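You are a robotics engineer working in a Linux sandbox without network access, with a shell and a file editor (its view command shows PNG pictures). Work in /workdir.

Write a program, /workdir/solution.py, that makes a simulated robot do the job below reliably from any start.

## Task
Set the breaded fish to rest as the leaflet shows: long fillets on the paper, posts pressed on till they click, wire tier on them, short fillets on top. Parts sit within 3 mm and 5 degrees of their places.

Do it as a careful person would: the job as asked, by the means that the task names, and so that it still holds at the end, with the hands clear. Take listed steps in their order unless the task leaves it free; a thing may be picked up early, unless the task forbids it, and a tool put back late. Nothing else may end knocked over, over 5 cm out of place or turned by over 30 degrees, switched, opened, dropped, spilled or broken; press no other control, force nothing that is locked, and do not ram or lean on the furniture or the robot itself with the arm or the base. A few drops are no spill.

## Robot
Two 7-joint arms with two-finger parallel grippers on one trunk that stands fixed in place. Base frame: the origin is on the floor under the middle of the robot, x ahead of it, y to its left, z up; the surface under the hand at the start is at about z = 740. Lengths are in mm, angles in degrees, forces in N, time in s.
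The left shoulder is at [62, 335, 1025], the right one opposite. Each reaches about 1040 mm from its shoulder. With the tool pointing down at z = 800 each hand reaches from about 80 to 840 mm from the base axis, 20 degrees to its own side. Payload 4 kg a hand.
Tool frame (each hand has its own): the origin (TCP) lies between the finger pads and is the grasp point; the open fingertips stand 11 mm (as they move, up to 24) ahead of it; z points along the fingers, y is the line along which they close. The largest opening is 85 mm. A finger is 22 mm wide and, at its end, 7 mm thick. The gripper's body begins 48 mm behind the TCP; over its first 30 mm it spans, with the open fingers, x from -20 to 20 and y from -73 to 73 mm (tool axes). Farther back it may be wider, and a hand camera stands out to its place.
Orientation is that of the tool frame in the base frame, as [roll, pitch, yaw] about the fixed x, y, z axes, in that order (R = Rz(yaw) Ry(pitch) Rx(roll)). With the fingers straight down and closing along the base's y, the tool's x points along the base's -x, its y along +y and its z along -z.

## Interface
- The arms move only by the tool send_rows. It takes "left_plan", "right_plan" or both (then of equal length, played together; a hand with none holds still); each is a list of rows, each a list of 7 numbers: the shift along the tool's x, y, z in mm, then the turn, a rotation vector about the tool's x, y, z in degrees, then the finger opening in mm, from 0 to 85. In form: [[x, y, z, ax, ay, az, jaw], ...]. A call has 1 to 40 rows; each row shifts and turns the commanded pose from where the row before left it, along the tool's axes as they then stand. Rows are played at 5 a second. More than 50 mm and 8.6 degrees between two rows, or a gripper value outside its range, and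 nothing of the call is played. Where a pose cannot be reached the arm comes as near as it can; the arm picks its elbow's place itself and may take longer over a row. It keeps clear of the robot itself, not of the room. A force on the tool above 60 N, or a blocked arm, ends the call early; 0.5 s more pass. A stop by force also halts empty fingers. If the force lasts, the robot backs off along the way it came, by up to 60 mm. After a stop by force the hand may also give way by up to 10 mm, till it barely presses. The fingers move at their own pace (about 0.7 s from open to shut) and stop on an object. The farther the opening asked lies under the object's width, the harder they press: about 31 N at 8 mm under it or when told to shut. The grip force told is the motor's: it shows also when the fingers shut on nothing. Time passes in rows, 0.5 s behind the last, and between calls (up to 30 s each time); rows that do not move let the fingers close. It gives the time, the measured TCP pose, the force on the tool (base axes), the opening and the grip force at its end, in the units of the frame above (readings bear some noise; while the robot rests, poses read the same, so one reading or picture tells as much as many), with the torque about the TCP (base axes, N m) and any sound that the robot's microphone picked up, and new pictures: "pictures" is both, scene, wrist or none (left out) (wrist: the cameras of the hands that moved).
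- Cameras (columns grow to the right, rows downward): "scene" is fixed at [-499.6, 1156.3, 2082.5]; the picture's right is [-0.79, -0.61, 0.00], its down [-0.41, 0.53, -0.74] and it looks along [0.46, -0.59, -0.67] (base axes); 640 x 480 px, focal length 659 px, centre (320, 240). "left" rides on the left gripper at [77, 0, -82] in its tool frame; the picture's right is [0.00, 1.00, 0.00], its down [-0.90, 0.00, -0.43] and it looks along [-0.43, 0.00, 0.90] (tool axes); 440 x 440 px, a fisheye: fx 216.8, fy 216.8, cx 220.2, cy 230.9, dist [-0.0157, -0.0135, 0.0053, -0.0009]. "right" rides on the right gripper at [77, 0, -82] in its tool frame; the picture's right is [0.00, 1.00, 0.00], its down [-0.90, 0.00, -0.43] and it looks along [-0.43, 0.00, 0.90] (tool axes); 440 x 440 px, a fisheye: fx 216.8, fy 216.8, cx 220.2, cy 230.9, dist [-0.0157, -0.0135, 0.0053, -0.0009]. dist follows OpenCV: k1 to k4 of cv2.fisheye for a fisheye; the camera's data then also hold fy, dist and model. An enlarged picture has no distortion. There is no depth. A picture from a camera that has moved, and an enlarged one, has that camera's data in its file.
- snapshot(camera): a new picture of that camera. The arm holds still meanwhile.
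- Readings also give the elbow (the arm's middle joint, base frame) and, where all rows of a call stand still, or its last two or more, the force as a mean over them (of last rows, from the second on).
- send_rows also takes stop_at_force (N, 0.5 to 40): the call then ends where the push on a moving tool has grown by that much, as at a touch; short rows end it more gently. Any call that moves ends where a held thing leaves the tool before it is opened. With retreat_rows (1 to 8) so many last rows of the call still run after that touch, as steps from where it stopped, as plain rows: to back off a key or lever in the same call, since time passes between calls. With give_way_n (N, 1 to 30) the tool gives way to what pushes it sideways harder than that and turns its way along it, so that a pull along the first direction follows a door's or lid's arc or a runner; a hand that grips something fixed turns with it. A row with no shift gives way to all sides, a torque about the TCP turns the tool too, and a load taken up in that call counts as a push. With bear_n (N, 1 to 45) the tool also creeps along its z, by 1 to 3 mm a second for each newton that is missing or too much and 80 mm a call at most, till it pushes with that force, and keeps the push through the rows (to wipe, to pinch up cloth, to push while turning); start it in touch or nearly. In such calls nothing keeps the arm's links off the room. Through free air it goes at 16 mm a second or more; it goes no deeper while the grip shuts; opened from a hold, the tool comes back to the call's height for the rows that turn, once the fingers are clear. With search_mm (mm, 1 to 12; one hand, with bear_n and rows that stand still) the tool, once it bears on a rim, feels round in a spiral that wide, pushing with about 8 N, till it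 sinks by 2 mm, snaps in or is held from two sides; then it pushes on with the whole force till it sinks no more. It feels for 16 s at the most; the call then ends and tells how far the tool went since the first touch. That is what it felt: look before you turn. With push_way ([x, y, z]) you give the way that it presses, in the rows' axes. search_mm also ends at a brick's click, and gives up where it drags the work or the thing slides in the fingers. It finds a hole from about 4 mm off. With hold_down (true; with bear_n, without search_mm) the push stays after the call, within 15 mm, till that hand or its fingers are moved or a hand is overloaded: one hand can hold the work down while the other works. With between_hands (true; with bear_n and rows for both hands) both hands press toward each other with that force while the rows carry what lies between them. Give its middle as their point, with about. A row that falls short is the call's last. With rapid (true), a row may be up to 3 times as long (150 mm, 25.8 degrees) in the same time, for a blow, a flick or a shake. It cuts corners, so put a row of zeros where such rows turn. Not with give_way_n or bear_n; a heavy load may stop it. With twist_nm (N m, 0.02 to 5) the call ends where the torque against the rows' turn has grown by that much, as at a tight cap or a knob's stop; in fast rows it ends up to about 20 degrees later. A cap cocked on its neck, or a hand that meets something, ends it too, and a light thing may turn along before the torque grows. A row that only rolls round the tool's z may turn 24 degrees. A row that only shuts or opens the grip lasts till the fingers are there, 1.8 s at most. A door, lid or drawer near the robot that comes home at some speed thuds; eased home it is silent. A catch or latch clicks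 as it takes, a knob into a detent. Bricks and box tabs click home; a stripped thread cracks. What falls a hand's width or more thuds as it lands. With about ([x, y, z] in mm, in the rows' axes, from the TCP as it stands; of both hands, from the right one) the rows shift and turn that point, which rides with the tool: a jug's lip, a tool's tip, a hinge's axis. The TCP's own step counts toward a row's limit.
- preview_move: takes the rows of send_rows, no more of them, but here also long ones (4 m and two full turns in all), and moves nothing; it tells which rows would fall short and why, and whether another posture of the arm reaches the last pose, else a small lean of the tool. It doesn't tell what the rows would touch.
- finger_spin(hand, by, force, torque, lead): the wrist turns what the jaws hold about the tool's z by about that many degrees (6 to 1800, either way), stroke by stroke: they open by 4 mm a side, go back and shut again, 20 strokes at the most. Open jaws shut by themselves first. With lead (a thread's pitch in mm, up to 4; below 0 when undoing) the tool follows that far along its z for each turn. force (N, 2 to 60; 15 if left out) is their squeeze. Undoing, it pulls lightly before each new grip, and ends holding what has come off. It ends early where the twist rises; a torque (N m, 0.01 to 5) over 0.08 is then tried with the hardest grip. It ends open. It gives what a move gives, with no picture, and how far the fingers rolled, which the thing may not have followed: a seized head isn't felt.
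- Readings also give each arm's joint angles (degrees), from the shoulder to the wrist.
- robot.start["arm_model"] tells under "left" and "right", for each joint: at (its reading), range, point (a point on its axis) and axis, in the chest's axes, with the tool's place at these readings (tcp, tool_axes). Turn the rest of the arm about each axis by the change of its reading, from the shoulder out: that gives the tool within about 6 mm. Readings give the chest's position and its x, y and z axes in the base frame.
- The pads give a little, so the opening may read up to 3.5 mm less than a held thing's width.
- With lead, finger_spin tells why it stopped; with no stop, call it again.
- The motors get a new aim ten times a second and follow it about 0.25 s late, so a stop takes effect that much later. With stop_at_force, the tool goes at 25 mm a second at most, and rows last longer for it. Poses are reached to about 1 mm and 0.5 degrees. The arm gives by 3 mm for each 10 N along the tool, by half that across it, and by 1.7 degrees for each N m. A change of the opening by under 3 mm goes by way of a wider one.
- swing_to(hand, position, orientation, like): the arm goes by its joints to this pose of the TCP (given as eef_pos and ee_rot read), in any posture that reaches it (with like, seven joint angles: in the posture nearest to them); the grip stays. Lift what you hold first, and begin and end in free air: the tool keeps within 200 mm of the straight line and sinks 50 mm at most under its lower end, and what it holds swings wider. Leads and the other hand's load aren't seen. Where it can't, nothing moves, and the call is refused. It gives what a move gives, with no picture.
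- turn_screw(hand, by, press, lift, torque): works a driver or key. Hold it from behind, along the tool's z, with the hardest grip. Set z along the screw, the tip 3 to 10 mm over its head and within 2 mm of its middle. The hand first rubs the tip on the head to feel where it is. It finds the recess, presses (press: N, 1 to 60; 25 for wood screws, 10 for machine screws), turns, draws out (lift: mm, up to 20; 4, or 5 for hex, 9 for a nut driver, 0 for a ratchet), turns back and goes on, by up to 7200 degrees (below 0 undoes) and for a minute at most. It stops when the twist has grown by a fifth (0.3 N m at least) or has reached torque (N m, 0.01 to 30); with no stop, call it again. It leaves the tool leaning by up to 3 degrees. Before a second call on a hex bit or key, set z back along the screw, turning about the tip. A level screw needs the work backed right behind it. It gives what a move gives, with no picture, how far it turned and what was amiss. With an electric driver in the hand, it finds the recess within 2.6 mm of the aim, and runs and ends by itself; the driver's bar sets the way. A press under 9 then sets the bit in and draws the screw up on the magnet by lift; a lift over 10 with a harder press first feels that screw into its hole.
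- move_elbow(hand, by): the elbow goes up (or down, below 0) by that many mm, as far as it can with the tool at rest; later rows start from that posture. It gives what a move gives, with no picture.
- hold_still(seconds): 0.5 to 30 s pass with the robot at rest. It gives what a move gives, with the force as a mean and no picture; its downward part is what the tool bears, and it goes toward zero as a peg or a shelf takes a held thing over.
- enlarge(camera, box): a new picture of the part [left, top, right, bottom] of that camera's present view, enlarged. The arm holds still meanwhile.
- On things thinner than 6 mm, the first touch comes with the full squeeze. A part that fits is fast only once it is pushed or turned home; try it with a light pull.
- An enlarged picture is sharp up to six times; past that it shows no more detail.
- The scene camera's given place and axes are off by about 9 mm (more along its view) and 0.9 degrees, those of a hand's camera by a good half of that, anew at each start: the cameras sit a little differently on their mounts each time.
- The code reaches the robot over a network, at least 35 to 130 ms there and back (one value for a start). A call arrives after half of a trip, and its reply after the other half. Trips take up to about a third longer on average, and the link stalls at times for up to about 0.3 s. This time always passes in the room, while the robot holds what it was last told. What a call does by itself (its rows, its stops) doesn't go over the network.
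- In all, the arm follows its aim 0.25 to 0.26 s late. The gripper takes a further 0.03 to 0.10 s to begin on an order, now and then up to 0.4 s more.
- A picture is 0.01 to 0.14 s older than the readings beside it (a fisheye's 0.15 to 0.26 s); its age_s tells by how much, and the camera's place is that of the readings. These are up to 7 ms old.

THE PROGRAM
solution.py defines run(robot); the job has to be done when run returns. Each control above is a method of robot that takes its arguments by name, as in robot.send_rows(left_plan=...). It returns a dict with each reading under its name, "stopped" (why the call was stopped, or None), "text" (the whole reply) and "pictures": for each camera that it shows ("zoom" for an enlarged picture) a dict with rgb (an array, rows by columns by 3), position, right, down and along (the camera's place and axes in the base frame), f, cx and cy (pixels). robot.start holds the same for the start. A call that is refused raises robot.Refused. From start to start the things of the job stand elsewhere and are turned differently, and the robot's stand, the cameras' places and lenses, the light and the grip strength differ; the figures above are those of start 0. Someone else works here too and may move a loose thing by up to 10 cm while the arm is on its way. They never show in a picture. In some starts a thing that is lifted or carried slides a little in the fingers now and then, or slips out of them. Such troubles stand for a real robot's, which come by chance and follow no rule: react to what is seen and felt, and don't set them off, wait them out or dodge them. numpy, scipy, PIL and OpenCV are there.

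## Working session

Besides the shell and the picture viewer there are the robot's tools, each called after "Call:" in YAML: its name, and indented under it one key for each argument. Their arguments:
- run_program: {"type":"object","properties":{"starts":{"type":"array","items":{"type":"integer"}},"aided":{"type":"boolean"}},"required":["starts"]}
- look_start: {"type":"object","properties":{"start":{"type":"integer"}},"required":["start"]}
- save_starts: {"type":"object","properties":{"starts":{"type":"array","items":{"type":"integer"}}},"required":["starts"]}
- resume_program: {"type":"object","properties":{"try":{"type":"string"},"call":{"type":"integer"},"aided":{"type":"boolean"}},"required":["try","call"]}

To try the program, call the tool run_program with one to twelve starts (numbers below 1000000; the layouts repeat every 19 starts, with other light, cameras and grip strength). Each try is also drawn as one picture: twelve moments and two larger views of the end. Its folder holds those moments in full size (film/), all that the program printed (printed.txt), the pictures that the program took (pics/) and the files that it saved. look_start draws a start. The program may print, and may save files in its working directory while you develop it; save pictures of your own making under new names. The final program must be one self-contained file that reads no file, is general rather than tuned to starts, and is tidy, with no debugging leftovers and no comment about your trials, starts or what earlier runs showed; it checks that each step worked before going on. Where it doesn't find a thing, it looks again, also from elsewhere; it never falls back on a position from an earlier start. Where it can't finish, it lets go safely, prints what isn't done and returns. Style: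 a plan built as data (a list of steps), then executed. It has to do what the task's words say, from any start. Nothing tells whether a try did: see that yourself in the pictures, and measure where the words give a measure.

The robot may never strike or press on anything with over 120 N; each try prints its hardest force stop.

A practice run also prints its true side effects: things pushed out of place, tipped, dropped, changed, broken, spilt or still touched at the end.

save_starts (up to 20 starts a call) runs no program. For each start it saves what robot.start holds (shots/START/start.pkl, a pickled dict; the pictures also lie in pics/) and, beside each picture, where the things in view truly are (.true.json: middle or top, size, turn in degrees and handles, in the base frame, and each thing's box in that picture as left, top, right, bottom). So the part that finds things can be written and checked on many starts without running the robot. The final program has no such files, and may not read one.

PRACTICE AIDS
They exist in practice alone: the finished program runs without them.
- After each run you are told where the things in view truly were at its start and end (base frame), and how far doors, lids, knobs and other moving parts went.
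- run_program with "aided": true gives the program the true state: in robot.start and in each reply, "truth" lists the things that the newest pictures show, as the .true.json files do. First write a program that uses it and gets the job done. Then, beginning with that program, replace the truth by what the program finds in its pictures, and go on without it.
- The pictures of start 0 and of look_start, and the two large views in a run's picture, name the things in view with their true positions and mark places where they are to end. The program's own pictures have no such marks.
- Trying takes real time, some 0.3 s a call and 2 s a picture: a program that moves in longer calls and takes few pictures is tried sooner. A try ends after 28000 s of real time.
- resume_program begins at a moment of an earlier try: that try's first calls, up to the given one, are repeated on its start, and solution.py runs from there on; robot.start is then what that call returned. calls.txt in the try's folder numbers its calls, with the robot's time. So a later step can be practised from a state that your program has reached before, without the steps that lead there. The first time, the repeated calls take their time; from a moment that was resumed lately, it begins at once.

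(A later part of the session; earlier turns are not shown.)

```bash
cd /workdir/dev; cat c_view.py d_fit.py e_shapes.py
```

```text
# ---------------------------------------------------------------- pictures

class View:
    """A fisheye picture of a hand's camera, with where the hand stood."""

    def __init__(self, picture, arm):
        self.arm, self.tool, self.boxes = arm, arm.pose, hand_boxes(min(arm.width, OPEN))[:4]
        self.focal = np.array([picture["f"], picture["fy"]], float)
        self.centre = np.array([picture["cx"], picture["cy"]], float)
        self.dist = picture["dist"]
        self.rgb = np.asarray(picture["rgb"])
        self.size = self.rgb.shape[1::-1]
        self.image = np.log(self.rgb.astype(np.float32) + 12.0)

    @property
    def camera(self):
        return self.tool @ self.arm.eye

    def project(self, points):
        local = apply(inverse(self.camera), points)
        radius = np.hypot(local[..., 0], local[..., 1]) + 1e-9
        angle = np.arctan2(radius, local[..., 2])
        scale = angle * np.polyval([*self.dist[::-1], 1.0], angle ** 2) / radius
        return self.centre + self.focal * local[..., :2] * scale[..., None]

    def sees(self, points, margin=2.0, screens=()):
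        """Which points lie in the picture and are hidden neither by the hand nor by the screening things."""
        pixels, eye = self.project(points), self.camera[:3, 3]
        seen = ((pixels > 2) & (pixels < np.array(self.size) - 3)).all(-1)
        seen &= unit(points - eye) @ self.camera[:3, 2] > 0.53
        solids = [(self.tool, self.boxes), (self.tool @ np.diag([1, -1, 1, 1]), self.boxes)]
        solids += [(thing.pose, thing.kind.boxes) for thing in screens]
        for pose, boxes in solids:
            origin = apply(inverse(pose), eye)
            rays = apply(inverse(pose), points) - origin + 1e-9
            for low, high in boxes:
                a, b = (low - margin - origin) / rays, (high + margin - origin) / rays
                enter, leave = np.minimum(a, b).max(-1), np.maximum(a, b).min(-1)
                seen &= ~((enter < leave) & (enter > 0) & (enter < 1))
        return seen

    def colours(self, pixels):
        """The logarithms of red, green and blue at an array of pixels with two leading axes."""
        u, v = pixels[..., 0].astype(np.float32), pixels[..., 1].astype(np.float32)
        return cv2.remap(self.image, u, v, cv2.INTER_LINEAR, borderMode=cv2.BORDER_REPLICATE)

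    def overhead(self, xs, ys, height, screens):
        """The colours on a level grid, and weights that tell how well each cell is seen."""
        def spread(values):
            return cv2.resize(values.astype(np.float32), None, fx=4, fy=4)[4:len(ys) + 4, 4:len(xs) + 4]

        coarse = lattice(*(v[0] + (v[1] - v[0]) * (np.arange(-4, len(v) + 8, 4) + 1.5) for v in (xs, ys)), height)
        rays = self.camera[:3, 3] - coarse
        weight = self.sees(coarse, 6.0, screens) * unit(rays)[..., 2] ** 8 * 250.0 / np.linalg.norm(rays, axis=-1)
        return self.colours(spread(self.project(coarse))), spread(weight)


# ---------------------------------------------------------------- fitting shapes to pictures

LEVEL = (0, 1, 5)
ANY_WAY = (0, 1, 2, 3, 4, 5)


@dataclass(eq=False)
class Part:
    """A convex piece of a thing."""
    points: np.ndarray
    tones: list             # weights of red, green and blue that give more on the part than beside it
    contrast: float = 0.02  # the fall in tone per mm that makes a fair edge
    hazy: float = 0.0       # the share of its outline that may show no edge

    def silhouette(self, eye, count):
        """Points spread evenly along the outline that is seen from the eye."""
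        rays = self.points - eye
        ahead = unit(rays.mean(0))
        plane = rays @ np.linalg.svd(ahead[None])[2][1:].T / np.maximum(rays @ ahead, 1.0)[:, None]
        ring = cv2.convexHull(plane.astype(np.float32), returnPoints=False)[:, 0]
        ring = np.append(ring, ring[0])
        run = np.append(0.0, np.cumsum(np.linalg.norm(np.diff(plane[ring], axis=0), axis=1)))
        at = (np.arange(count) + 0.5) * run[-1] / count
        return np.stack([np.interp(at, run, column) for column in self.points[ring].T], 1)


def outward(ring):
    """The outward normals of a closed line in a plane."""
    normals = unit(np.roll(ring, -1, 0) - np.roll(ring, 1, 0))[:, ::-1] * [1, -1]
    return normals * np.sign(np.sum(normals * (ring - ring.mean(0))))


def nudged(pose, change, free=ANY_WAY):
    """The pose shifted along, and turned about, those of its own six axes that are free."""
    full = np.zeros(6)
    full[list(free)] = change
    return pose @ shift(*full[:3]) @ turn(*full[3:])


class Outline:
    """The edges that one view shows near the outline that a part has at a pose."""

    COUNT = 72

    def __init__(self, view, part, pose, reach, screens):
        eye = apply(inverse(pose), view.camera[:3, 3])
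        points = part.silhouette(eye, self.COUNT)
        seen = view.sees(apply(pose, points), screens=screens)
        pixels = view.project(apply(pose, points))
        normals, tangents = outward(pixels), np.roll(pixels, -1, 0) - np.roll(pixels, 1, 0)
        self.scale = view.focal[0] / np.linalg.norm(part.points.mean(0) - eye)
        self.pitch = max(0.5 / self.scale, 0.3)
        self.middle = int(reach / self.pitch) + 2
        self.steps = np.arange(-self.middle, self.middle + 1) * self.pitch
        across = self.scale * self.steps[:, None] * normals[:, None]
        colours = np.mean([view.colours((pixels + k * tangents)[:, None] + across) for k in (-0.17, 0, 0.17)], 0)
        slopes = gaussian_filter1d(colours[seen], 2.0, axis=1, order=1, mode="nearest") / self.pitch
        fall = (-slopes @ np.transpose(part.tones)).max(-1)
        self.view, self.points, self.pixels, self.normals = view, points[seen], pixels[seen], normals[seen]
        self.fall, self.score = fall, fall / (np.abs(fall) + part.contrast)
        self.light = np.exp(gaussian_filter1d(colours[seen].mean(-1), 2.0, axis=1, mode="nearest"))

    def offsets(self, pose):
        """How far outward, in mm, the outline's points lie at another pose."""
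        return np.sum((self.view.project(apply(pose, self.points)) - self.pixels) * self.normals, 1) / self.scale

    def support(self, offsets):
        """The strength of the edges at rows of such offsets."""
        columns = np.clip(np.rint(offsets / self.pitch).astype(int) + self.middle, 0, 2 * self.middle)
        return self.score[np.arange(len(self.score)), columns]

    def edges(self):
        """The offset of the strongest edge at each point, and a weight from 0 to 1 for it."""
        rough = (self.fall * (1 - 0.5 * (self.steps / self.steps[-1]) ** 2)).argmax(1)
        linear = self.fall * self.light
        best = (linear * (np.abs(np.arange(len(self.steps)) - rough[:, None]) < 4))[:, 1:-1].argmax(1) + 1
        rows = np.arange(len(best))
        before, peak, after = (linear[rows, best + k] for k in (-1, 0, 1))
        bend = np.maximum(2 * peak - before - after, 1e-6)
        offsets = self.steps[best] + self.pitch * np.clip((after - before) / (2 * bend), -1, 1)
        return offsets, np.maximum(self.score[rows, best], 0.0)


def fit(parts, pose, views, free=LEVEL, reach=8.0, screens=()):
    """Move the pose till the parts' outlines lie on edges. Returns it and a quality up to 1."""
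    size = max(np.linalg.norm(part.points, axis=1).max() for part in parts)
    units = np.array([1.0 if axis < 3 else min(57.3 / size, 1.5) for axis in free])
    tries = np.random.default_rng(0).uniform(-1, 1, (1500, len(free)))
    for span in (reach, reach / 2, 0.0, 0.0, 0.0):
        outlines = [Outline(view, part, pose, 1.5 * span + 2.5, screens) for view in views for part in parts]
        count = sum(len(outline.points) for outline in outlines)
        if count < 25:
            return pose, 0.0
        slopes = [np.stack([o.offsets(nudged(pose, step, free)) for step in np.diag(units)]) for o in outlines]
        if span:
            votes = sum(o.support(span * tries @ slope).sum(1) for o, slope in zip(outlines, slopes))
            change = span * tries[votes.argmax()]
        else:
            offsets, weights = (np.concatenate(column) for column in zip(*(o.edges() for o in outlines)))
            slope, change = np.concatenate(slopes, 1), np.zeros(len(free))
            for _ in range(5):
                weighed = slope * weights / (1 + (change @ slope - offsets) ** 2)
                change = np.linalg.solve(weighed @ slope.T + 0.3 * np.eye(len(free)), weighed @ offsets)
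        pose = nudged(pose, change * units, free)
    support = np.concatenate([o.support(change @ slope) for o, slope in zip(outlines, slopes)])
    skipped = int(parts[0].hazy * count)
    return pose, float(np.sort(support)[skipped:skipped + count // 3].mean())


def scan(parts, views, heights, yaws, low, high, most, inset=0.0, screens=()):
    """The likeliest places (x, y, yaw) of parts between two corners, by their outlines from above."""
    rings = [part.silhouette(1e4 * UP, 160)[:, :2] for part in parts]
    cell = 2.0 if np.abs(rings).max() < 100 else 4.0
    xs, ys = (a + cell * np.arange(next_fast_len(int((b - a) / cell))) for a, b in zip(low, high))
    fields, total = np.zeros((len(parts), len(ys), len(xs)), np.complex64), 0.04 * len(heights)
    for view, height in itertools.product(views, heights):
        image, weight = view.overhead(xs, ys, height, screens)
        total = total + weight
        for field, part in zip(fields, parts):
            down, along = np.gradient(cv2.GaussianBlur(image @ np.float32(part.tones[0]), (0, 0), 0.8), cell)
            field -= weight * (along + 1j * down) / (np.hypot(along, down) + 0.4 * part.contrast)
    spectra = fft2(fields / total)
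    best, best_yaw = np.full(fields.shape[1:], -1.0), np.zeros(fields.shape[1:])
    for yaw in yaws:
        kernels = np.zeros_like(fields)
        for kernel, ring in zip(kernels, rings):
            ring = ring @ turn(z=yaw)[:2, :2].T
            normals = outward(ring)
            bends = gaussian_filter1d(np.linalg.norm(normals - np.roll(normals, 1, 0), axis=1), 4, mode="wrap")
            weights = bends / bends.sum() + 0.7 / len(ring) if inset else np.ones(len(ring))
            cells = np.rint((ring - inset * normals) / cell).astype(int)
            np.add.at(kernel, (cells[:, 1], cells[:, 0]), normals @ [1, 1j] * weights / weights.sum())
        score = ifft2((spectra * fft2(kernels).conj()).mean(0)).real
        best_yaw[score > best] = yaw
        best = np.maximum(best, score)
    places = []
    for _ in range(most):
        row, column = np.unravel_index(best.argmax(), best.shape)
        places.append((xs[column], ys[row], best_yaw[row, column]))
        cv2.circle(best, (int(column), int(row)), 9, -1.0, -1)
    return places


def dark_spots(views, low, high, known):
    """The middles (x, y) of small things that look black from every side, but for known black places."""
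    cell = 2.0
    xs, ys = (np.arange(a, b, cell) for a, b in zip(low, high))
    images, weights = zip(*(view.overhead(xs, ys, TABLE + 16.0, ()) for view in views))
    useful = np.array(weights) > np.maximum(0.4 * np.max(weights, 0), 0.01)
    red = np.where(useful, np.array(images)[..., 0], 0.0).max(0)
    usual = np.percentile(red[red > 0], 70)
    red = cv2.GaussianBlur(np.where(red > 0, red, usual).astype(np.float32), (0, 0), 1.0)
    small, large = (cv2.getStructuringElement(cv2.MORPH_ELLIPSE, (size, size)) for size in (4, 17))
    surround = cv2.morphologyEx(red, cv2.MORPH_CLOSE, large)
    darkness = (surround - red) * (surround > usual - 0.9) * ~known(lattice(xs, ys))
    spots = cv2.morphologyEx((darkness > 0.55).astype(np.uint8), cv2.MORPH_OPEN, small)
    count, labels, _, middles = cv2.connectedComponentsWithStats(spots)
    order = sorted(range(1, count), key=lambda label: -darkness[labels == label].sum())
    return [np.array(low) + cell * middles[label] for label in order]


def calibrate(arm, views, pan):
    """Find how the arm's camera sits on its mount, from views of the paper. False if they disagree."""
    def placed(values):
        arm.eye = nudged(eye, values[:6])
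        return Thing(PAN, nudged(pan.pose, values[6:9], LEVEL))

    def errors(values):
        pose = placed(values).pose
        misses = [weight * (outline.offsets(pose) - offset + values[9] / outline.scale)
                  for outline, (offset, weight) in zip(outlines, edges)]
        return np.concatenate(misses + [values[:3] / 30, values[3:6] / 4, values[9:] * reach ** 2 / 3])

    eye, values = arm.eye, np.zeros(10)
    for reach in (18.0, 12.0, 8.0, 5.0, 3.0, 2.5):
        seen = placed(values)
        outlines = [Outline(view, PAN.parts[0], seen.pose, reach, [seen]) for view in views]
        edges = [outline.edges() for outline in outlines]
        values = least_squares(errors, values, loss="soft_l1" if reach > 5 else "cauchy", f_scale=reach / 8).x
    misfits = [np.median(np.abs(offset) + 3 * (weight < 0.5)) for offset, weight in edges if len(offset) > 20]
    agreed = len(misfits) > 2 and np.percentile(misfits, 75) < 0.9
    pan.pose = placed(values * agreed).pose
    return agreed


# ---------------------------------------------------------------- the things of the job

TABLE = 740.0
PAPER, LINER, BOARD, SEAT, TIER_SEAT, WIRES = 6.0, 12.0, 8.0, 7.0, 62.0, 4.0  # heights of what things rest on
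SLOTS = (-90.0, -30.0, 30.0, 90.0)  # along the pan, for either kind of fillet
STUDS = tuple(itertools.product((-140.0, 140.0), (83.0, -83.0)))

BRIGHT, DARK = [(0.33, 0.33, 0.33)], [(-0.33, -0.33, -0.33)]
WARM, COLD, RED = [(1.0, 0.0, -1.0)], [(-1.0, 0.0, 1.0)], [(0.6, -0.6, 0.0)]
GOLDEN = [(0.6, 1.0, -0.6), (0.6, 1.4, -2.0), (0.4, 0.6, 0.0)]


@dataclass(eq=False)
class Kind:
    name: str
    parts: list         # what the cameras see of it
    boxes: np.ndarray   # what is solid of it: low and high corners
    sure: float         # the quality of a fit from which it counts as seen
    width: float = 0.0  # what the fingers read when they hold it

    @cached_property
    def cloud(self):
        """Points all over the solid boxes."""
        return np.concatenate([skin(box, 3.0 if np.abs(self.boxes).max() < 100 else 8.0) for box in self.boxes])


@dataclass(eq=False)
class Thing:
    kind: Kind
    pose: np.ndarray
    place: int = None  # the number of the place that it is given to
    laid: int = 0      # how often it has been set down there

    @property
    def cloud(self):
        return apply(self.pose, self.kind.cloud)

    def covers(self, points, half_x, half_y):
        """Which points lie over a rectangle round the thing's middle."""
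        return (np.abs(apply(inverse(self.pose), points)[..., :2]) < [half_x, half_y]).all(-1)

    def overlaps(self, other):
        """Whether the two take up much the same room."""
        middles = [apply(thing.pose, thing.kind.boxes.mean(1)) for thing in (self, other)]
        return np.linalg.norm(middles[0][:, None] - middles[1], axis=2).min() < 19.0


def block(half_x, half_y, *heights):
    return np.array(list(itertools.product((-half_x, half_x), (-half_y, half_y), heights)), float)


def lathe(*rings):
    """A round body from its rings along z: (radius, height)."""
    angles = np.linspace(0, 2 * np.pi, 24, endpoint=False)
    return np.array([(r * np.cos(a), r * np.sin(a), z) for r, z in rings for a in angles])


def walls(half_x, half_y, thickness, height):
    x, y = half_x - thickness, half_y - thickness
    return np.array([[[-half_x, y, 0], [half_x, half_y, height]], [[-half_x, -half_y, 0], [half_x, -y, height]],
                     [[x, -half_y, 0], [half_x, half_y, height]], [[-half_x, -half_y, 0], [-x, half_y, height]]])


def fillet_kind(name, sections):
    """A fillet from its rounded cross-sections, from head to tail: (y, left, right, bottom, top)."""
    angles = np.linspace(0, 2 * np.pi, 16, endpoint=False)
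    across, up = (np.sign(v) * np.abs(v) ** (2 / 3) / 2 + 0.5 for v in (np.cos(angles), np.sin(angles)))
    points = [np.stack([left + (right - left) * across, np.full(16, y), low + (top - low) * up], 1)
              for y, left, right, low, top in sections]
    boxes = [[[(a[1] + b[1]) / 2, a[0], 0], [(a[2] + b[2]) / 2, b[0], max(a[4], b[4])]]
             for a, b in zip(sections, sections[1:])]
    return Kind(name, [Part(np.concatenate(points), GOLDEN)], np.array(boxes, float), 0.44, 38.5)


LONG = fillet_kind("long fillet", [
    (-68.5, -4, 1, 5, 12), (-58, -17, 14, 1, 16), (-42, -22, 19.5, 0, 18), (-20, -20, 18.5, 0, 21),
    (8, -17.5, 17.5, 0, 20.5), (40, -16, 17, 0, 15.5), (62, -9, 12, 1, 13.5), (68, -7, 7, 2, 11)])
SHORT = fillet_kind("short fillet", [
    (-42.5, -1, 9.5, 4, 14), (-38, -10.5, 14.5, 0, 17), (-24, -20, 19, 0, 19), (-12, -19.5, 19, 0, 20),
    (5, -18, 19, 0, 18), (29, -12.5, 16, 0, 16.5), (35, -11, 15, 0, 12), (42.5, 2, 12.5, 3, 11.5)])
FILLETS = (LONG, SHORT)
PAN = Kind("pan", [Part(block(126, 94, PAPER), BRIGHT, 0.04, 0.25)], walls(162.5, 106, 5, 19.5), 0.5)
TRAY = Kind("tray", [Part(block(161.5, 173.5, 29.0), COLD, 0.02, 0.25), Part(block(146.5, 159, LINER), WARM)],
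            walls(158, 170.5, 5, 32), 0.4)
POST = Kind("post", [Part(lathe((9.5, 0.7), (9.5, 55.5)), DARK, 0.1, 0.35)],
            np.array([[[-8, -8, 0], [8, 8, 55]], [[-3, -3, 55], [3, 3, 72]]], float), 0.45, 19.0)
PIN = Part(lathe((3.5, 55), (3.5, 66), (1.0, 72)), BRIGHT + DARK + COLD, 0.1)
FOOT = Part(lathe((9.5, 0.7), (9.5, 8)), DARK, 0.1, 0.5)
HANDLE = np.concatenate([block(6.4, 26.5, 32.3, 40.5), block(3.3, 29.6, 32.3, 40.5), block(3.3, 26.5, 29.2, 43.6)])
TIER = Kind("tier", [Part(apply(shift(x), HANDLE), RED, 0.03, 0.25) for x in (-140, 140)],
            np.array([[[-150, -93, 0], [150, 93, WIRES]], [[-147, -40, 0], [-133, 40, 43]],
                      [[133, -40, 0], [147, 40, 43]]], float), 0.45, 13.5)
LEAFLET = Kind("leaflet", [Part(np.array([[x, y, 2.04 * y] for x in (-210, 210) for y in (0, 130)]), COLD, 0.02, 0.3)],
               np.array([[[-212, 13 * k, 26.5 * k], [212, 193 - 6 * k, 26.5 * (k + 1)]] for k in range(10)]), 0.3)
```

```bash
cd /workdir/dev; cat f_scene.py g_plan.py
```

```text
# ---------------------------------------------------------------- what stands on the table

WHOLE_TABLE = (190.0, -680.0), (920.0, 820.0)
ROOM = np.array([-380.0, 1150.0])  # the hands stay between these distances to the left of the tray's middle
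LYING = turn(y=90.0) @ shift(z=-27.5)


def nearest(views, pose, most=3):
    """The views that show a place best."""
    views = [view for view in views if view.sees(apply(pose, block(12, 12, 10))).mean() > 0.7] or list(views)
    views.sort(key=lambda view: apart(view.camera, pose))
    return [view for view in views[:most] if apart(view.camera, pose) < apart(views[0].camera, pose) + 170.0]


def stray(kind, a, b):
    """How far any point of a thing lies from itself at two poses."""
    return np.linalg.norm(apply(a, kind.cloud) - apply(b, kind.cloud), axis=1).max()


def around(pose, distance):
    return pose[:2, 3] - distance, pose[:2, 3] + distance


class Relief:
    """How high the things stand, mm by mm, each taken as wider than it is by a spare margin."""

    LOW, SIZE = np.array([100.0, -800.0]), np.array([1000, 1800])

    def __init__(self, things, room, spare):
        right, left = np.clip(room - self.LOW[1], 1, self.SIZE[1] - 1).astype(int)
        self.heights = np.full(self.SIZE[::-1], np.inf, np.float32)
        self.heights[right:left] = TABLE
        slabs = [apply(thing.pose, skin(box + np.outer([-spare, spare], [1, 1, 0]), np.inf))
                 for thing in things for box in thing.kind.boxes]
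        for slab in sorted(slabs, key=lambda corners: corners[:, 2].max()):
            ring = cv2.convexHull(np.rint(16 * (slab[:, :2] - self.LOW)).astype(np.int32))
            cv2.fillConvexPoly(self.heights, ring, float(slab[:, 2].max()), shift=4)

    def hits(self, points):
        """How many of the points lie in or under something."""
        columns, rows = np.clip(np.rint(points[:, :2] - self.LOW).astype(int), 0, self.SIZE - 1).T
        return np.count_nonzero(points[:, 2] < self.heights[rows, columns])

    def admits(self, tool, jaw):
        """Whether the hand can come straight down to this pose."""
        cloud = hand_cloud(round(jaw))
        points = apply(tool, cloud)
        return not self.hits(points) and points[cloud[:, 2] < -40.0, 2].min() > TABLE + 14.0


class Scene:
    """The things that have been found, and the ways to find them."""

    def __init__(self, things=()):
        self.things = list(things)
        self.doubted = []  # things that a near look did not bear out

    def all(self, *kinds):
        return [thing for thing in self.things if thing.kind in kinds]

    def one(self, kind, place=None):
        return next((thing for thing in self.all(kind) if place in (None, thing.place)), None)

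    @property
    def missing(self):
        return [kind for kind, count in ((LONG, 4), (POST, 4), (TIER, 1), (SHORT, 4)) if len(self.all(kind)) < count]

    @property
    def screens(self):
        return self.all(TRAY, PAN)

    @property
    def ceiling(self):
        """The height above which a hand or its load passes over everything but the leaflet."""
        return max([TABLE + 80.0] + [t.cloud[:, 2].max() for t in self.things if t.kind is not LEAFLET]) + 22.0

    def spot(self, kind, number):
        """The pose of a place in the frame of the pan."""
        if kind is POST:
            return shift(*STUDS[number], SEAT)
        if kind is TIER:
            return shift(z=TIER_SEAT)
        return shift(SLOTS[number], 0.0, PAPER if kind is LONG else TIER_SEAT + WIRES)

    def support(self, x, y):
        """The height at which a fillet rests there."""
        tier, pan, tray = self.one(TIER, 0), self.one(PAN), self.one(TRAY)
        floors = ((tier, 150, 93, TIER_SEAT + WIRES), (pan, 160, 104, PAPER), (tray, 157, 170, LINER))
        return TABLE + next((z for thing, a, b, z in floors if thing and thing.covers([x, y, 0.0], a, b)), 0.0)

    def relief(self, without=None, spare=1.0):
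        room = ROOM + (self.one(TRAY).pose[1, 3] if self.one(TRAY) else -205.0)
        return Relief([thing for thing in self.things if thing is not without], room, spare)

    # -- finding

    def find_large(self, kind, views, area=WHOLE_TABLE):
        """Look for the pan, the tray, the tier or the leaflet, and note where it is."""
        parts, height, yaws, most = kind.parts, kind.parts[0].points[:, 2].mean(), range(-224, -44, 2), 4
        if kind is LEAFLET:
            parts, height, yaws, most = [Part(block(210, 15, 0.0), COLD)], 5.0, range(-130, -49, 3), 25
        feet = [TABLE + BOARD, TABLE + TIER_SEAT] if kind is TIER else [TABLE]
        screens, fits = self.all(TRAY) if kind is LEAFLET else (), []
        for foot in feet if self.one(POST, len(STUDS) - 1) else feet[:1]:
            for x, y, yaw in scan(parts, views, [foot + height], yaws, *area, most, screens=screens):
                pose = flat(x, y, foot, yaw) @ shift(y=-15.0 * (kind is LEAFLET))
                fits.append(self.weigh(Thing(kind, pose), nearest(views, pose, 4)))
        pose, quality = max(fits, key=lambda found: found[1])
        if quality < kind.sure:
            return None
        if not self.one(kind):
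            self.things.append(Thing(kind, pose))
        self.one(kind).pose = pose
        return self.one(kind)

    def weigh(self, thing, views):
        """Like refit, for a large thing at a rough place, and for cameras that may not yet agree."""
        kind = thing.kind
        pose, quality = self.refit(thing, views, 14.0)
        if kind is TIER:
            return pose, min(fit([handle], pose, views, (2,), 1.0)[1] for handle in kind.parts)
        screens = self.all(TRAY) if kind is LEAFLET else [thing] * (kind is PAN)
        alone = sorted(fit(kind.parts, pose, [view], (0, 1, 2, 5), 9.0, screens)[1] for view in views)
        return pose, max(quality, np.mean(alone[-2:]) - 0.1)

    def refit(self, thing, views, reach=7.0):
        """The pose near the known one that fits these views best, and its quality."""
        kind, pose, free = thing.kind, thing.pose, LEVEL
        parts, screens = kind.parts, [other for other in self.screens if other.kind is not kind]
        if kind is PAN:
            screens = [thing]
        elif kind is TIER:
            free = (0, 1, 2, 4, 5) if len(views) > 1 else LEVEL
        elif kind is POST and tilt_of(thing.pose) > 20.0:
            parts, free, screens = parts + [PIN], (0, 1, 2, 3, 4), self.all(TRAY)
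        elif kind is POST:
            free = (0, 1)
            if len(views) > 1:
                pose = fit(parts, pose, views, (0, 1, 2), reach, screens)[0]
                x, y, z = pose[:3, 3]
                pose = raised(pose, min(self.support(x, y) - z, TABLE + BOARD - z, key=abs))
        return fit(parts, pose, views, free, reach, screens)

    def either_way(self, fillet, views):
        """Like refit, but the fillet may also lie the other way round."""
        turned = Thing(fillet.kind, fillet.pose @ turn(z=180.0))
        return max(self.refit(fillet, views), self.refit(turned, views), key=lambda found: found[1])

    def fillets_in(self, views, area, most):
        """What looks like a fillet in the area, with its quality."""
        found = []
        for kind, level in itertools.product((LONG, SHORT), [10.0] + [TIER_SEAT] * bool(self.one(TIER, 0))):
            for x, y, yaw in scan(kind.parts, views, [TABLE + level + 8.0], range(0, 360, 8), *area, most, 2.5):
                pose = flat(x, y, self.support(x, y), yaw)
                if abs(pose[2, 3] - TABLE - level) < 25.0:
                    pose, quality = self.either_way(Thing(kind, pose), nearest(views, pose))
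                    found.append((Thing(kind, pose), quality + 0.04 * (kind is LONG)))
        return found

    def posts_in(self, views, area):
        """What looks like a standing or a fallen post in the area, with its quality."""
        def known(points):
            rims = [(PAN, (167, 111), (122, 90)), (TRAY, (166, 178), (141, 154))]
            hidden = [t.covers(points, *out) & ~t.covers(points, *inner) for k, out, inner in rims for t in self.all(k)]
            return np.any(hidden + [self.on_leaflet(points)], 0)

        found = []
        for x, y in dark_spots(views, *area, known)[:14]:
            near = nearest(views, shift(x, y, TABLE + 20.0), 4)
            fits = [self.refit(Thing(POST, shift(x, y, self.support(x, y) + 3.0)), near, 9.0)]
            if fits[0][1] < POST.sure:
                fallen = (flat(x, y, self.support(x, y) + 13.0, yaw) @ turn(y=-8.0) @ LYING for yaw in range(0, 360, 30))
                fits += [(pose, quality - 0.08) for pose, quality in (self.refit(Thing(POST, p), near, 12.0) for p in fallen)]
            pose, quality = max(fits, key=lambda each: each[1])
            found.append((Thing(POST, pose), quality - 0.15 * (len(near) < 2)))
        return found

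    def on_leaflet(self, points):
        leaflet = self.one(LEAFLET)
        if not leaflet:
            return np.zeros(np.shape(points)[:-1], bool)
        return Thing(LEAFLET, leaflet.pose @ shift(y=200.0)).covers(points, 235, 208)

    def admit(self, found, leniency=0.0):
        """Note those of the things found that are new, the surest first."""
        found = [(any(map(thing.overlaps, self.doubted)), quality, thing) for thing, quality in found]
        for doubted, quality, thing in sorted(found, key=lambda each: 0.2 * each[0] - each[1]):
            new = not any(map(thing.overlaps, self.all(POST, *FILLETS)))
            wanted = len(self.all(thing.kind)) < 4 and not self.on_leaflet(thing.pose[:3, 3])
            if new and wanted and quality > thing.kind.sure - leniency and (leniency or not doubted):
                self.things.append(thing)

    def take_stock(self, views, leniency):
        """Find anew everything that is not on the stand."""
        self.things = [thing for thing in self.things if thing.place is not None or thing.kind in (PAN, TRAY, LEAFLET)]
        for kind in (TRAY, LEAFLET) if self.one(TIER, 0) else (TRAY, LEAFLET, TIER):
            self.find_large(kind, views)
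        self.admit(self.fillets_in(views, WHOLE_TABLE, 16), leniency)
        if POST in self.missing:
            self.admit(self.posts_in(views, WHOLE_TABLE), leniency)

    def confirm(self, thing, views):
        """Bring a thing's pose up to date where it is plainly seen near its known place."""
        pose, quality = (self.either_way if thing.kind in FILLETS else self.refit)(thing, views)
        if quality > thing.kind.sure + 0.05:
            thing.pose = pose
        return quality > thing.kind.sure + 0.05

    def follow(self, thing, views):
        """Look for a thing at and round its known place. False if it is gone."""
        kind, area = thing.kind, around(thing.pose, 190.0)
        if self.confirm(thing, views):
            return True
        if kind in (PAN, TIER):
            return bool(self.find_large(kind, views, around(thing.pose, 330.0)))
        others = [other for other in self.all(LONG, SHORT, POST) if other is not thing]
        found = self.fillets_in(views, area, 10) if kind in FILLETS else self.posts_in(views, area)
        fits = [(new.pose, quality) for new, quality in found if new.kind is kind and not any(map(new.overlaps, others))]
        pose, quality = self.refit(thing, views)
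        pose, quality = max(fits + [(pose, quality + 0.07)], key=lambda each: each[1])
        if quality > kind.sure:
            thing.pose = pose
        return quality > kind.sure

    def move_stand(self, pose):
        """Note a new pose of the pan, and so of all that has been set on it."""
        change = pose @ inverse(self.one(PAN).pose)
        for thing in self.things:
            if thing.kind is PAN or thing.place is not None:
                thing.pose = change @ thing.pose


# ---------------------------------------------------------------- choosing how to grip

@dataclass
class Move:
    """One way to take a thing to a spot on the pan."""
    arm: Arm
    grip: np.ndarray  # the tool's pose in the thing's frame
    jaw: float        # the opening with which the fingers come down
    spot: np.ndarray  # where it goes, in the frame of the pan
    cost: float
    final: bool = True


LET_GO = {LONG: 46.0, SHORT: 46.0, POST: 40.0, TIER: 34.0}
TURNS = [turn(z=yaw) for yaw in range(0, 360, 15)]


@cache
def fillet_grips(kind):
    """The grips across a fillet: cost, the tool's pose and the opening, the best first."""
    options = []
    for yaw, lean, along, jaw in itertools.product((90, -90), (0, 14, -14, 26, -26), (0, 1, -1, 2, -2), (58, 52, 47)):
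        tool, tip = pointing(yaw, lean), fingertip(kind.width)
        height = 2.3 - apply(tool, block(11, 0, tip))[:, 2].min()
        middle = along * kind.boxes[-1, 1, 1] / 6.0 - 2.0
        grip = shift(0.0, middle - (tip - 7.0) * tool[1, 2], height) @ tool
        options.append((abs(lean) / 6 + 1.2 * along ** 2 + (58 - jaw) / 5, grip, float(jaw)))
    return sorted(options, key=lambda option: option[0])


class Planner:
    """Works out how one thing can be moved among the others as they stand."""

    def __init__(self, scene, arms, thing):
        self.scene, self.arms, self.thing = scene, arms, thing
        self.pan, self.ceiling = scene.one(PAN).pose, scene.ceiling
        self.tight, self.wide = scene.relief(thing, 0.8), scene.relief(thing, 4.0)

    def hover(self, pose, grip):
        """The tool's pose when the thing has been lifted over everything."""
        return raised(pose @ grip, max(self.ceiling - pose[2, 3], 55.0))

    def usable(self, arm, pose, grip, jaw, relief=None):
        """Whether the hand can come straight down to this grip on the thing at this pose."""
        tool = pose @ grip
        return (all(apart(tool, other.park) > 280.0 for other in self.arms if other is not arm)
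                and (relief or self.tight).admits(tool, jaw) and arm.room(tool, self.hover(pose, grip)) > 0.0)

    def crowding(self, pose):
        return self.wide.hits(apply(raised(pose, 1.0), self.thing.kind.cloud))

    def best(self, place):
        """The next move of the thing toward a place, or None."""
        goal = self.scene.spot(self.thing.kind, place)
        return {POST: self.post_move, TIER: self.tier_move}.get(self.thing.kind, self.fillet_route)(goal)

    def fillet_move(self, pose, spot):
        target, let_go = self.pan @ spot, LET_GO[self.thing.kind]
        if self.crowding(target):
            return None
        for cost, grip, jaw in fillet_grips(self.thing.kind):
            if self.tight.admits(pose @ grip, jaw) and self.tight.admits(target @ grip, let_go):
                arms = [arm for arm in self.arms
                        if self.usable(arm, pose, grip, jaw) and self.usable(arm, target, grip, let_go)]
                if arms:
                    return Move(arms[0], grip, jaw, spot, cost + (not self.wide.admits(pose @ grip, jaw)))
        return None

    def fillet_route(self, goal):
        """Straight to the goal, or else to a free place from which the fillet can be passed on."""
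        move = self.fillet_move(self.thing.pose, goal)
        for number, yaw in itertools.product((3, 2, 1, 0), (0.0, 180.0)):
            stop = self.scene.spot(self.thing.kind, number) @ turn(z=yaw)
            if not move and self.fillet_move(self.pan @ stop, goal):
                move = self.fillet_move(self.thing.pose, stop)
                move = move and replace(move, cost=move.cost + 20.0, final=False)
        return move

    def aside(self):
        """A move to a free place in the tray, or None."""
        tray = inverse(self.pan) @ self.scene.one(TRAY).pose
        for x, y, yaw in itertools.product((-80, -15, 50, 100), (80, 0, -80), (0, 180)):
            spot = tray @ flat(x, y, LINER, yaw)
            move = self.fillet_move(self.thing.pose, spot)
            if move and self.wide.admits(self.pan @ spot @ move.grip, 60.0):
                return replace(move, final=False)
        return None

    def drag(self):
        """How to slide a hemmed-in fillet to where the fingers fit round it, or None."""
        pose, grips = self.thing.pose, [grip for _, grip, _ in fillet_grips(self.thing.kind)[:2]]
        now, on_table = self.crowding(pose), pose[2, 3] < TABLE + 3.0
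        for distance in (25.0, 45.0, 70.0, 100.0, 140.0):
            options = []
            for rotation in TURNS:
                step = distance * (turn(z=yaw_of(pose)) @ rotation)[:3, 1]
                end = shift(*step) @ pose
                if any(self.wide.admits(end @ grip, 60.0) for grip in grips) and not (on_table and step[0] < -8.0):
                    way = [self.crowding(shift(*(share * step)) @ pose) for share in np.arange(1, 9) / 8]
                    if max(way) <= 1.2 * now:
                        options.append((sum(way), end))
            options.sort(key=lambda option: option[0])
            for lean, (_, end), arm, yaw in itertools.product((0, 20, -20), options, self.arms, (90, -90, 0, 180)):
                grip = shift(0.0, -4.0, 20.0) @ pointing(yaw, lean) @ shift(z=-fingertip(0.0))
                if self.usable(arm, pose, grip, 0.0) and self.usable(arm, end, grip, 0.0):
                    return Move(arm, grip, 0.0, inverse(self.pan) @ end, 40.0 + distance, False)
        return None

    def post_move(self, stud):
        """A post may be turned about its own axis; a fallen one is gripped askew and so stood up."""
        pose = self.thing.pose
        if tilt_of(pose) < 20.0:
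            turns, leans = TURNS, (0.0, 12.0, 22.0, -12.0, 32.0)
        else:
            skyward = np.degrees(np.arctan2(pose[2, 1], pose[2, 0]))
            turns, leans = (turn(z=skyward), turn(z=skyward + 180.0)), (35.0, 45.0, -25.0, 55.0, -35.0, 65.0)
        ways = (37.0, 48.0, self.wide), (37.0, 34.0, self.tight), (32.0, 40.0, self.tight)
        for lean, (height, jaw, relief), arm in itertools.product(leans, ways, self.arms):
            tool = pointing(0.0, lean)
            hold = shift(*(height * UP - 11.0 * tool[:3, 2])) @ tool
            grips = [rotation @ hold for rotation in turns]
            grips = [grip for grip in grips if (pose @ grip)[2, 2] < -0.3 and self.usable(arm, pose, grip, jaw, relief)]
            ends = [stud @ rotation @ hold for rotation in TURNS * bool(grips)
                    if self.usable(arm, self.pan @ stud @ rotation, hold, LET_GO[POST], self.wide)]
            if ends:
                first = np.array([arm.posture(pose @ grip) for grip in grips])[:, None]
                last = np.array([arm.posture(self.pan @ end) for end in ends])[None]
                effort = (np.abs(first[..., 1] - arm.joints[6]) + np.abs(last[..., 1] - first[..., 1])) / 20.0
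                effort -= np.minimum(first[..., 0], 15.0) + np.minimum(last[..., 0], 15.0)
                grip, end = np.unravel_index(effort.argmin(), effort.shape)
                cost = abs(lean) / 6 + apart(pose, self.pan @ stud) / 100 - tilt_of(pose)
                return Move(arm, grips[grip], jaw, ends[end] @ inverse(grips[grip]), cost)
        return None

    def tier_move(self, seat):
        """The tier is held by either handle and may go on either way round."""
        pose, options = self.thing.pose, []
        for arm, x, yaw, lean, way in itertools.product(self.arms, (-140, 140), (90, -90), (0, 15, -15, 28, -28), (0, 180)):
            tool, spot = pointing(yaw, lean), seat @ turn(z=way)
            grip = shift(*(np.array([x, 0.0, 36.0]) - 11.0 * tool[:3, 2])) @ tool
            if all(self.usable(arm, at, grip, 40.0, self.wide) for at in (pose, self.pan @ spot)):
                start, end = (raised(self.hover(at, grip), 25.0) for at in (pose, self.pan @ spot))
                swing = abs(arm.sweep(start, end, arm.posture(start)[1]))
                room = arm.room(*arm.way(start, end, inverse(grip)))
                far_side = max(-arm.outward * (end[1, 3] - self.pan[1, 3]), 0.0)
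                options.append(Move(arm, grip, 40.0, spot, swing / 20 + abs(lean) / 3 - min(room, 10.0) + far_side / 10))
        return min(options, key=lambda move: move.cost, default=None)
```

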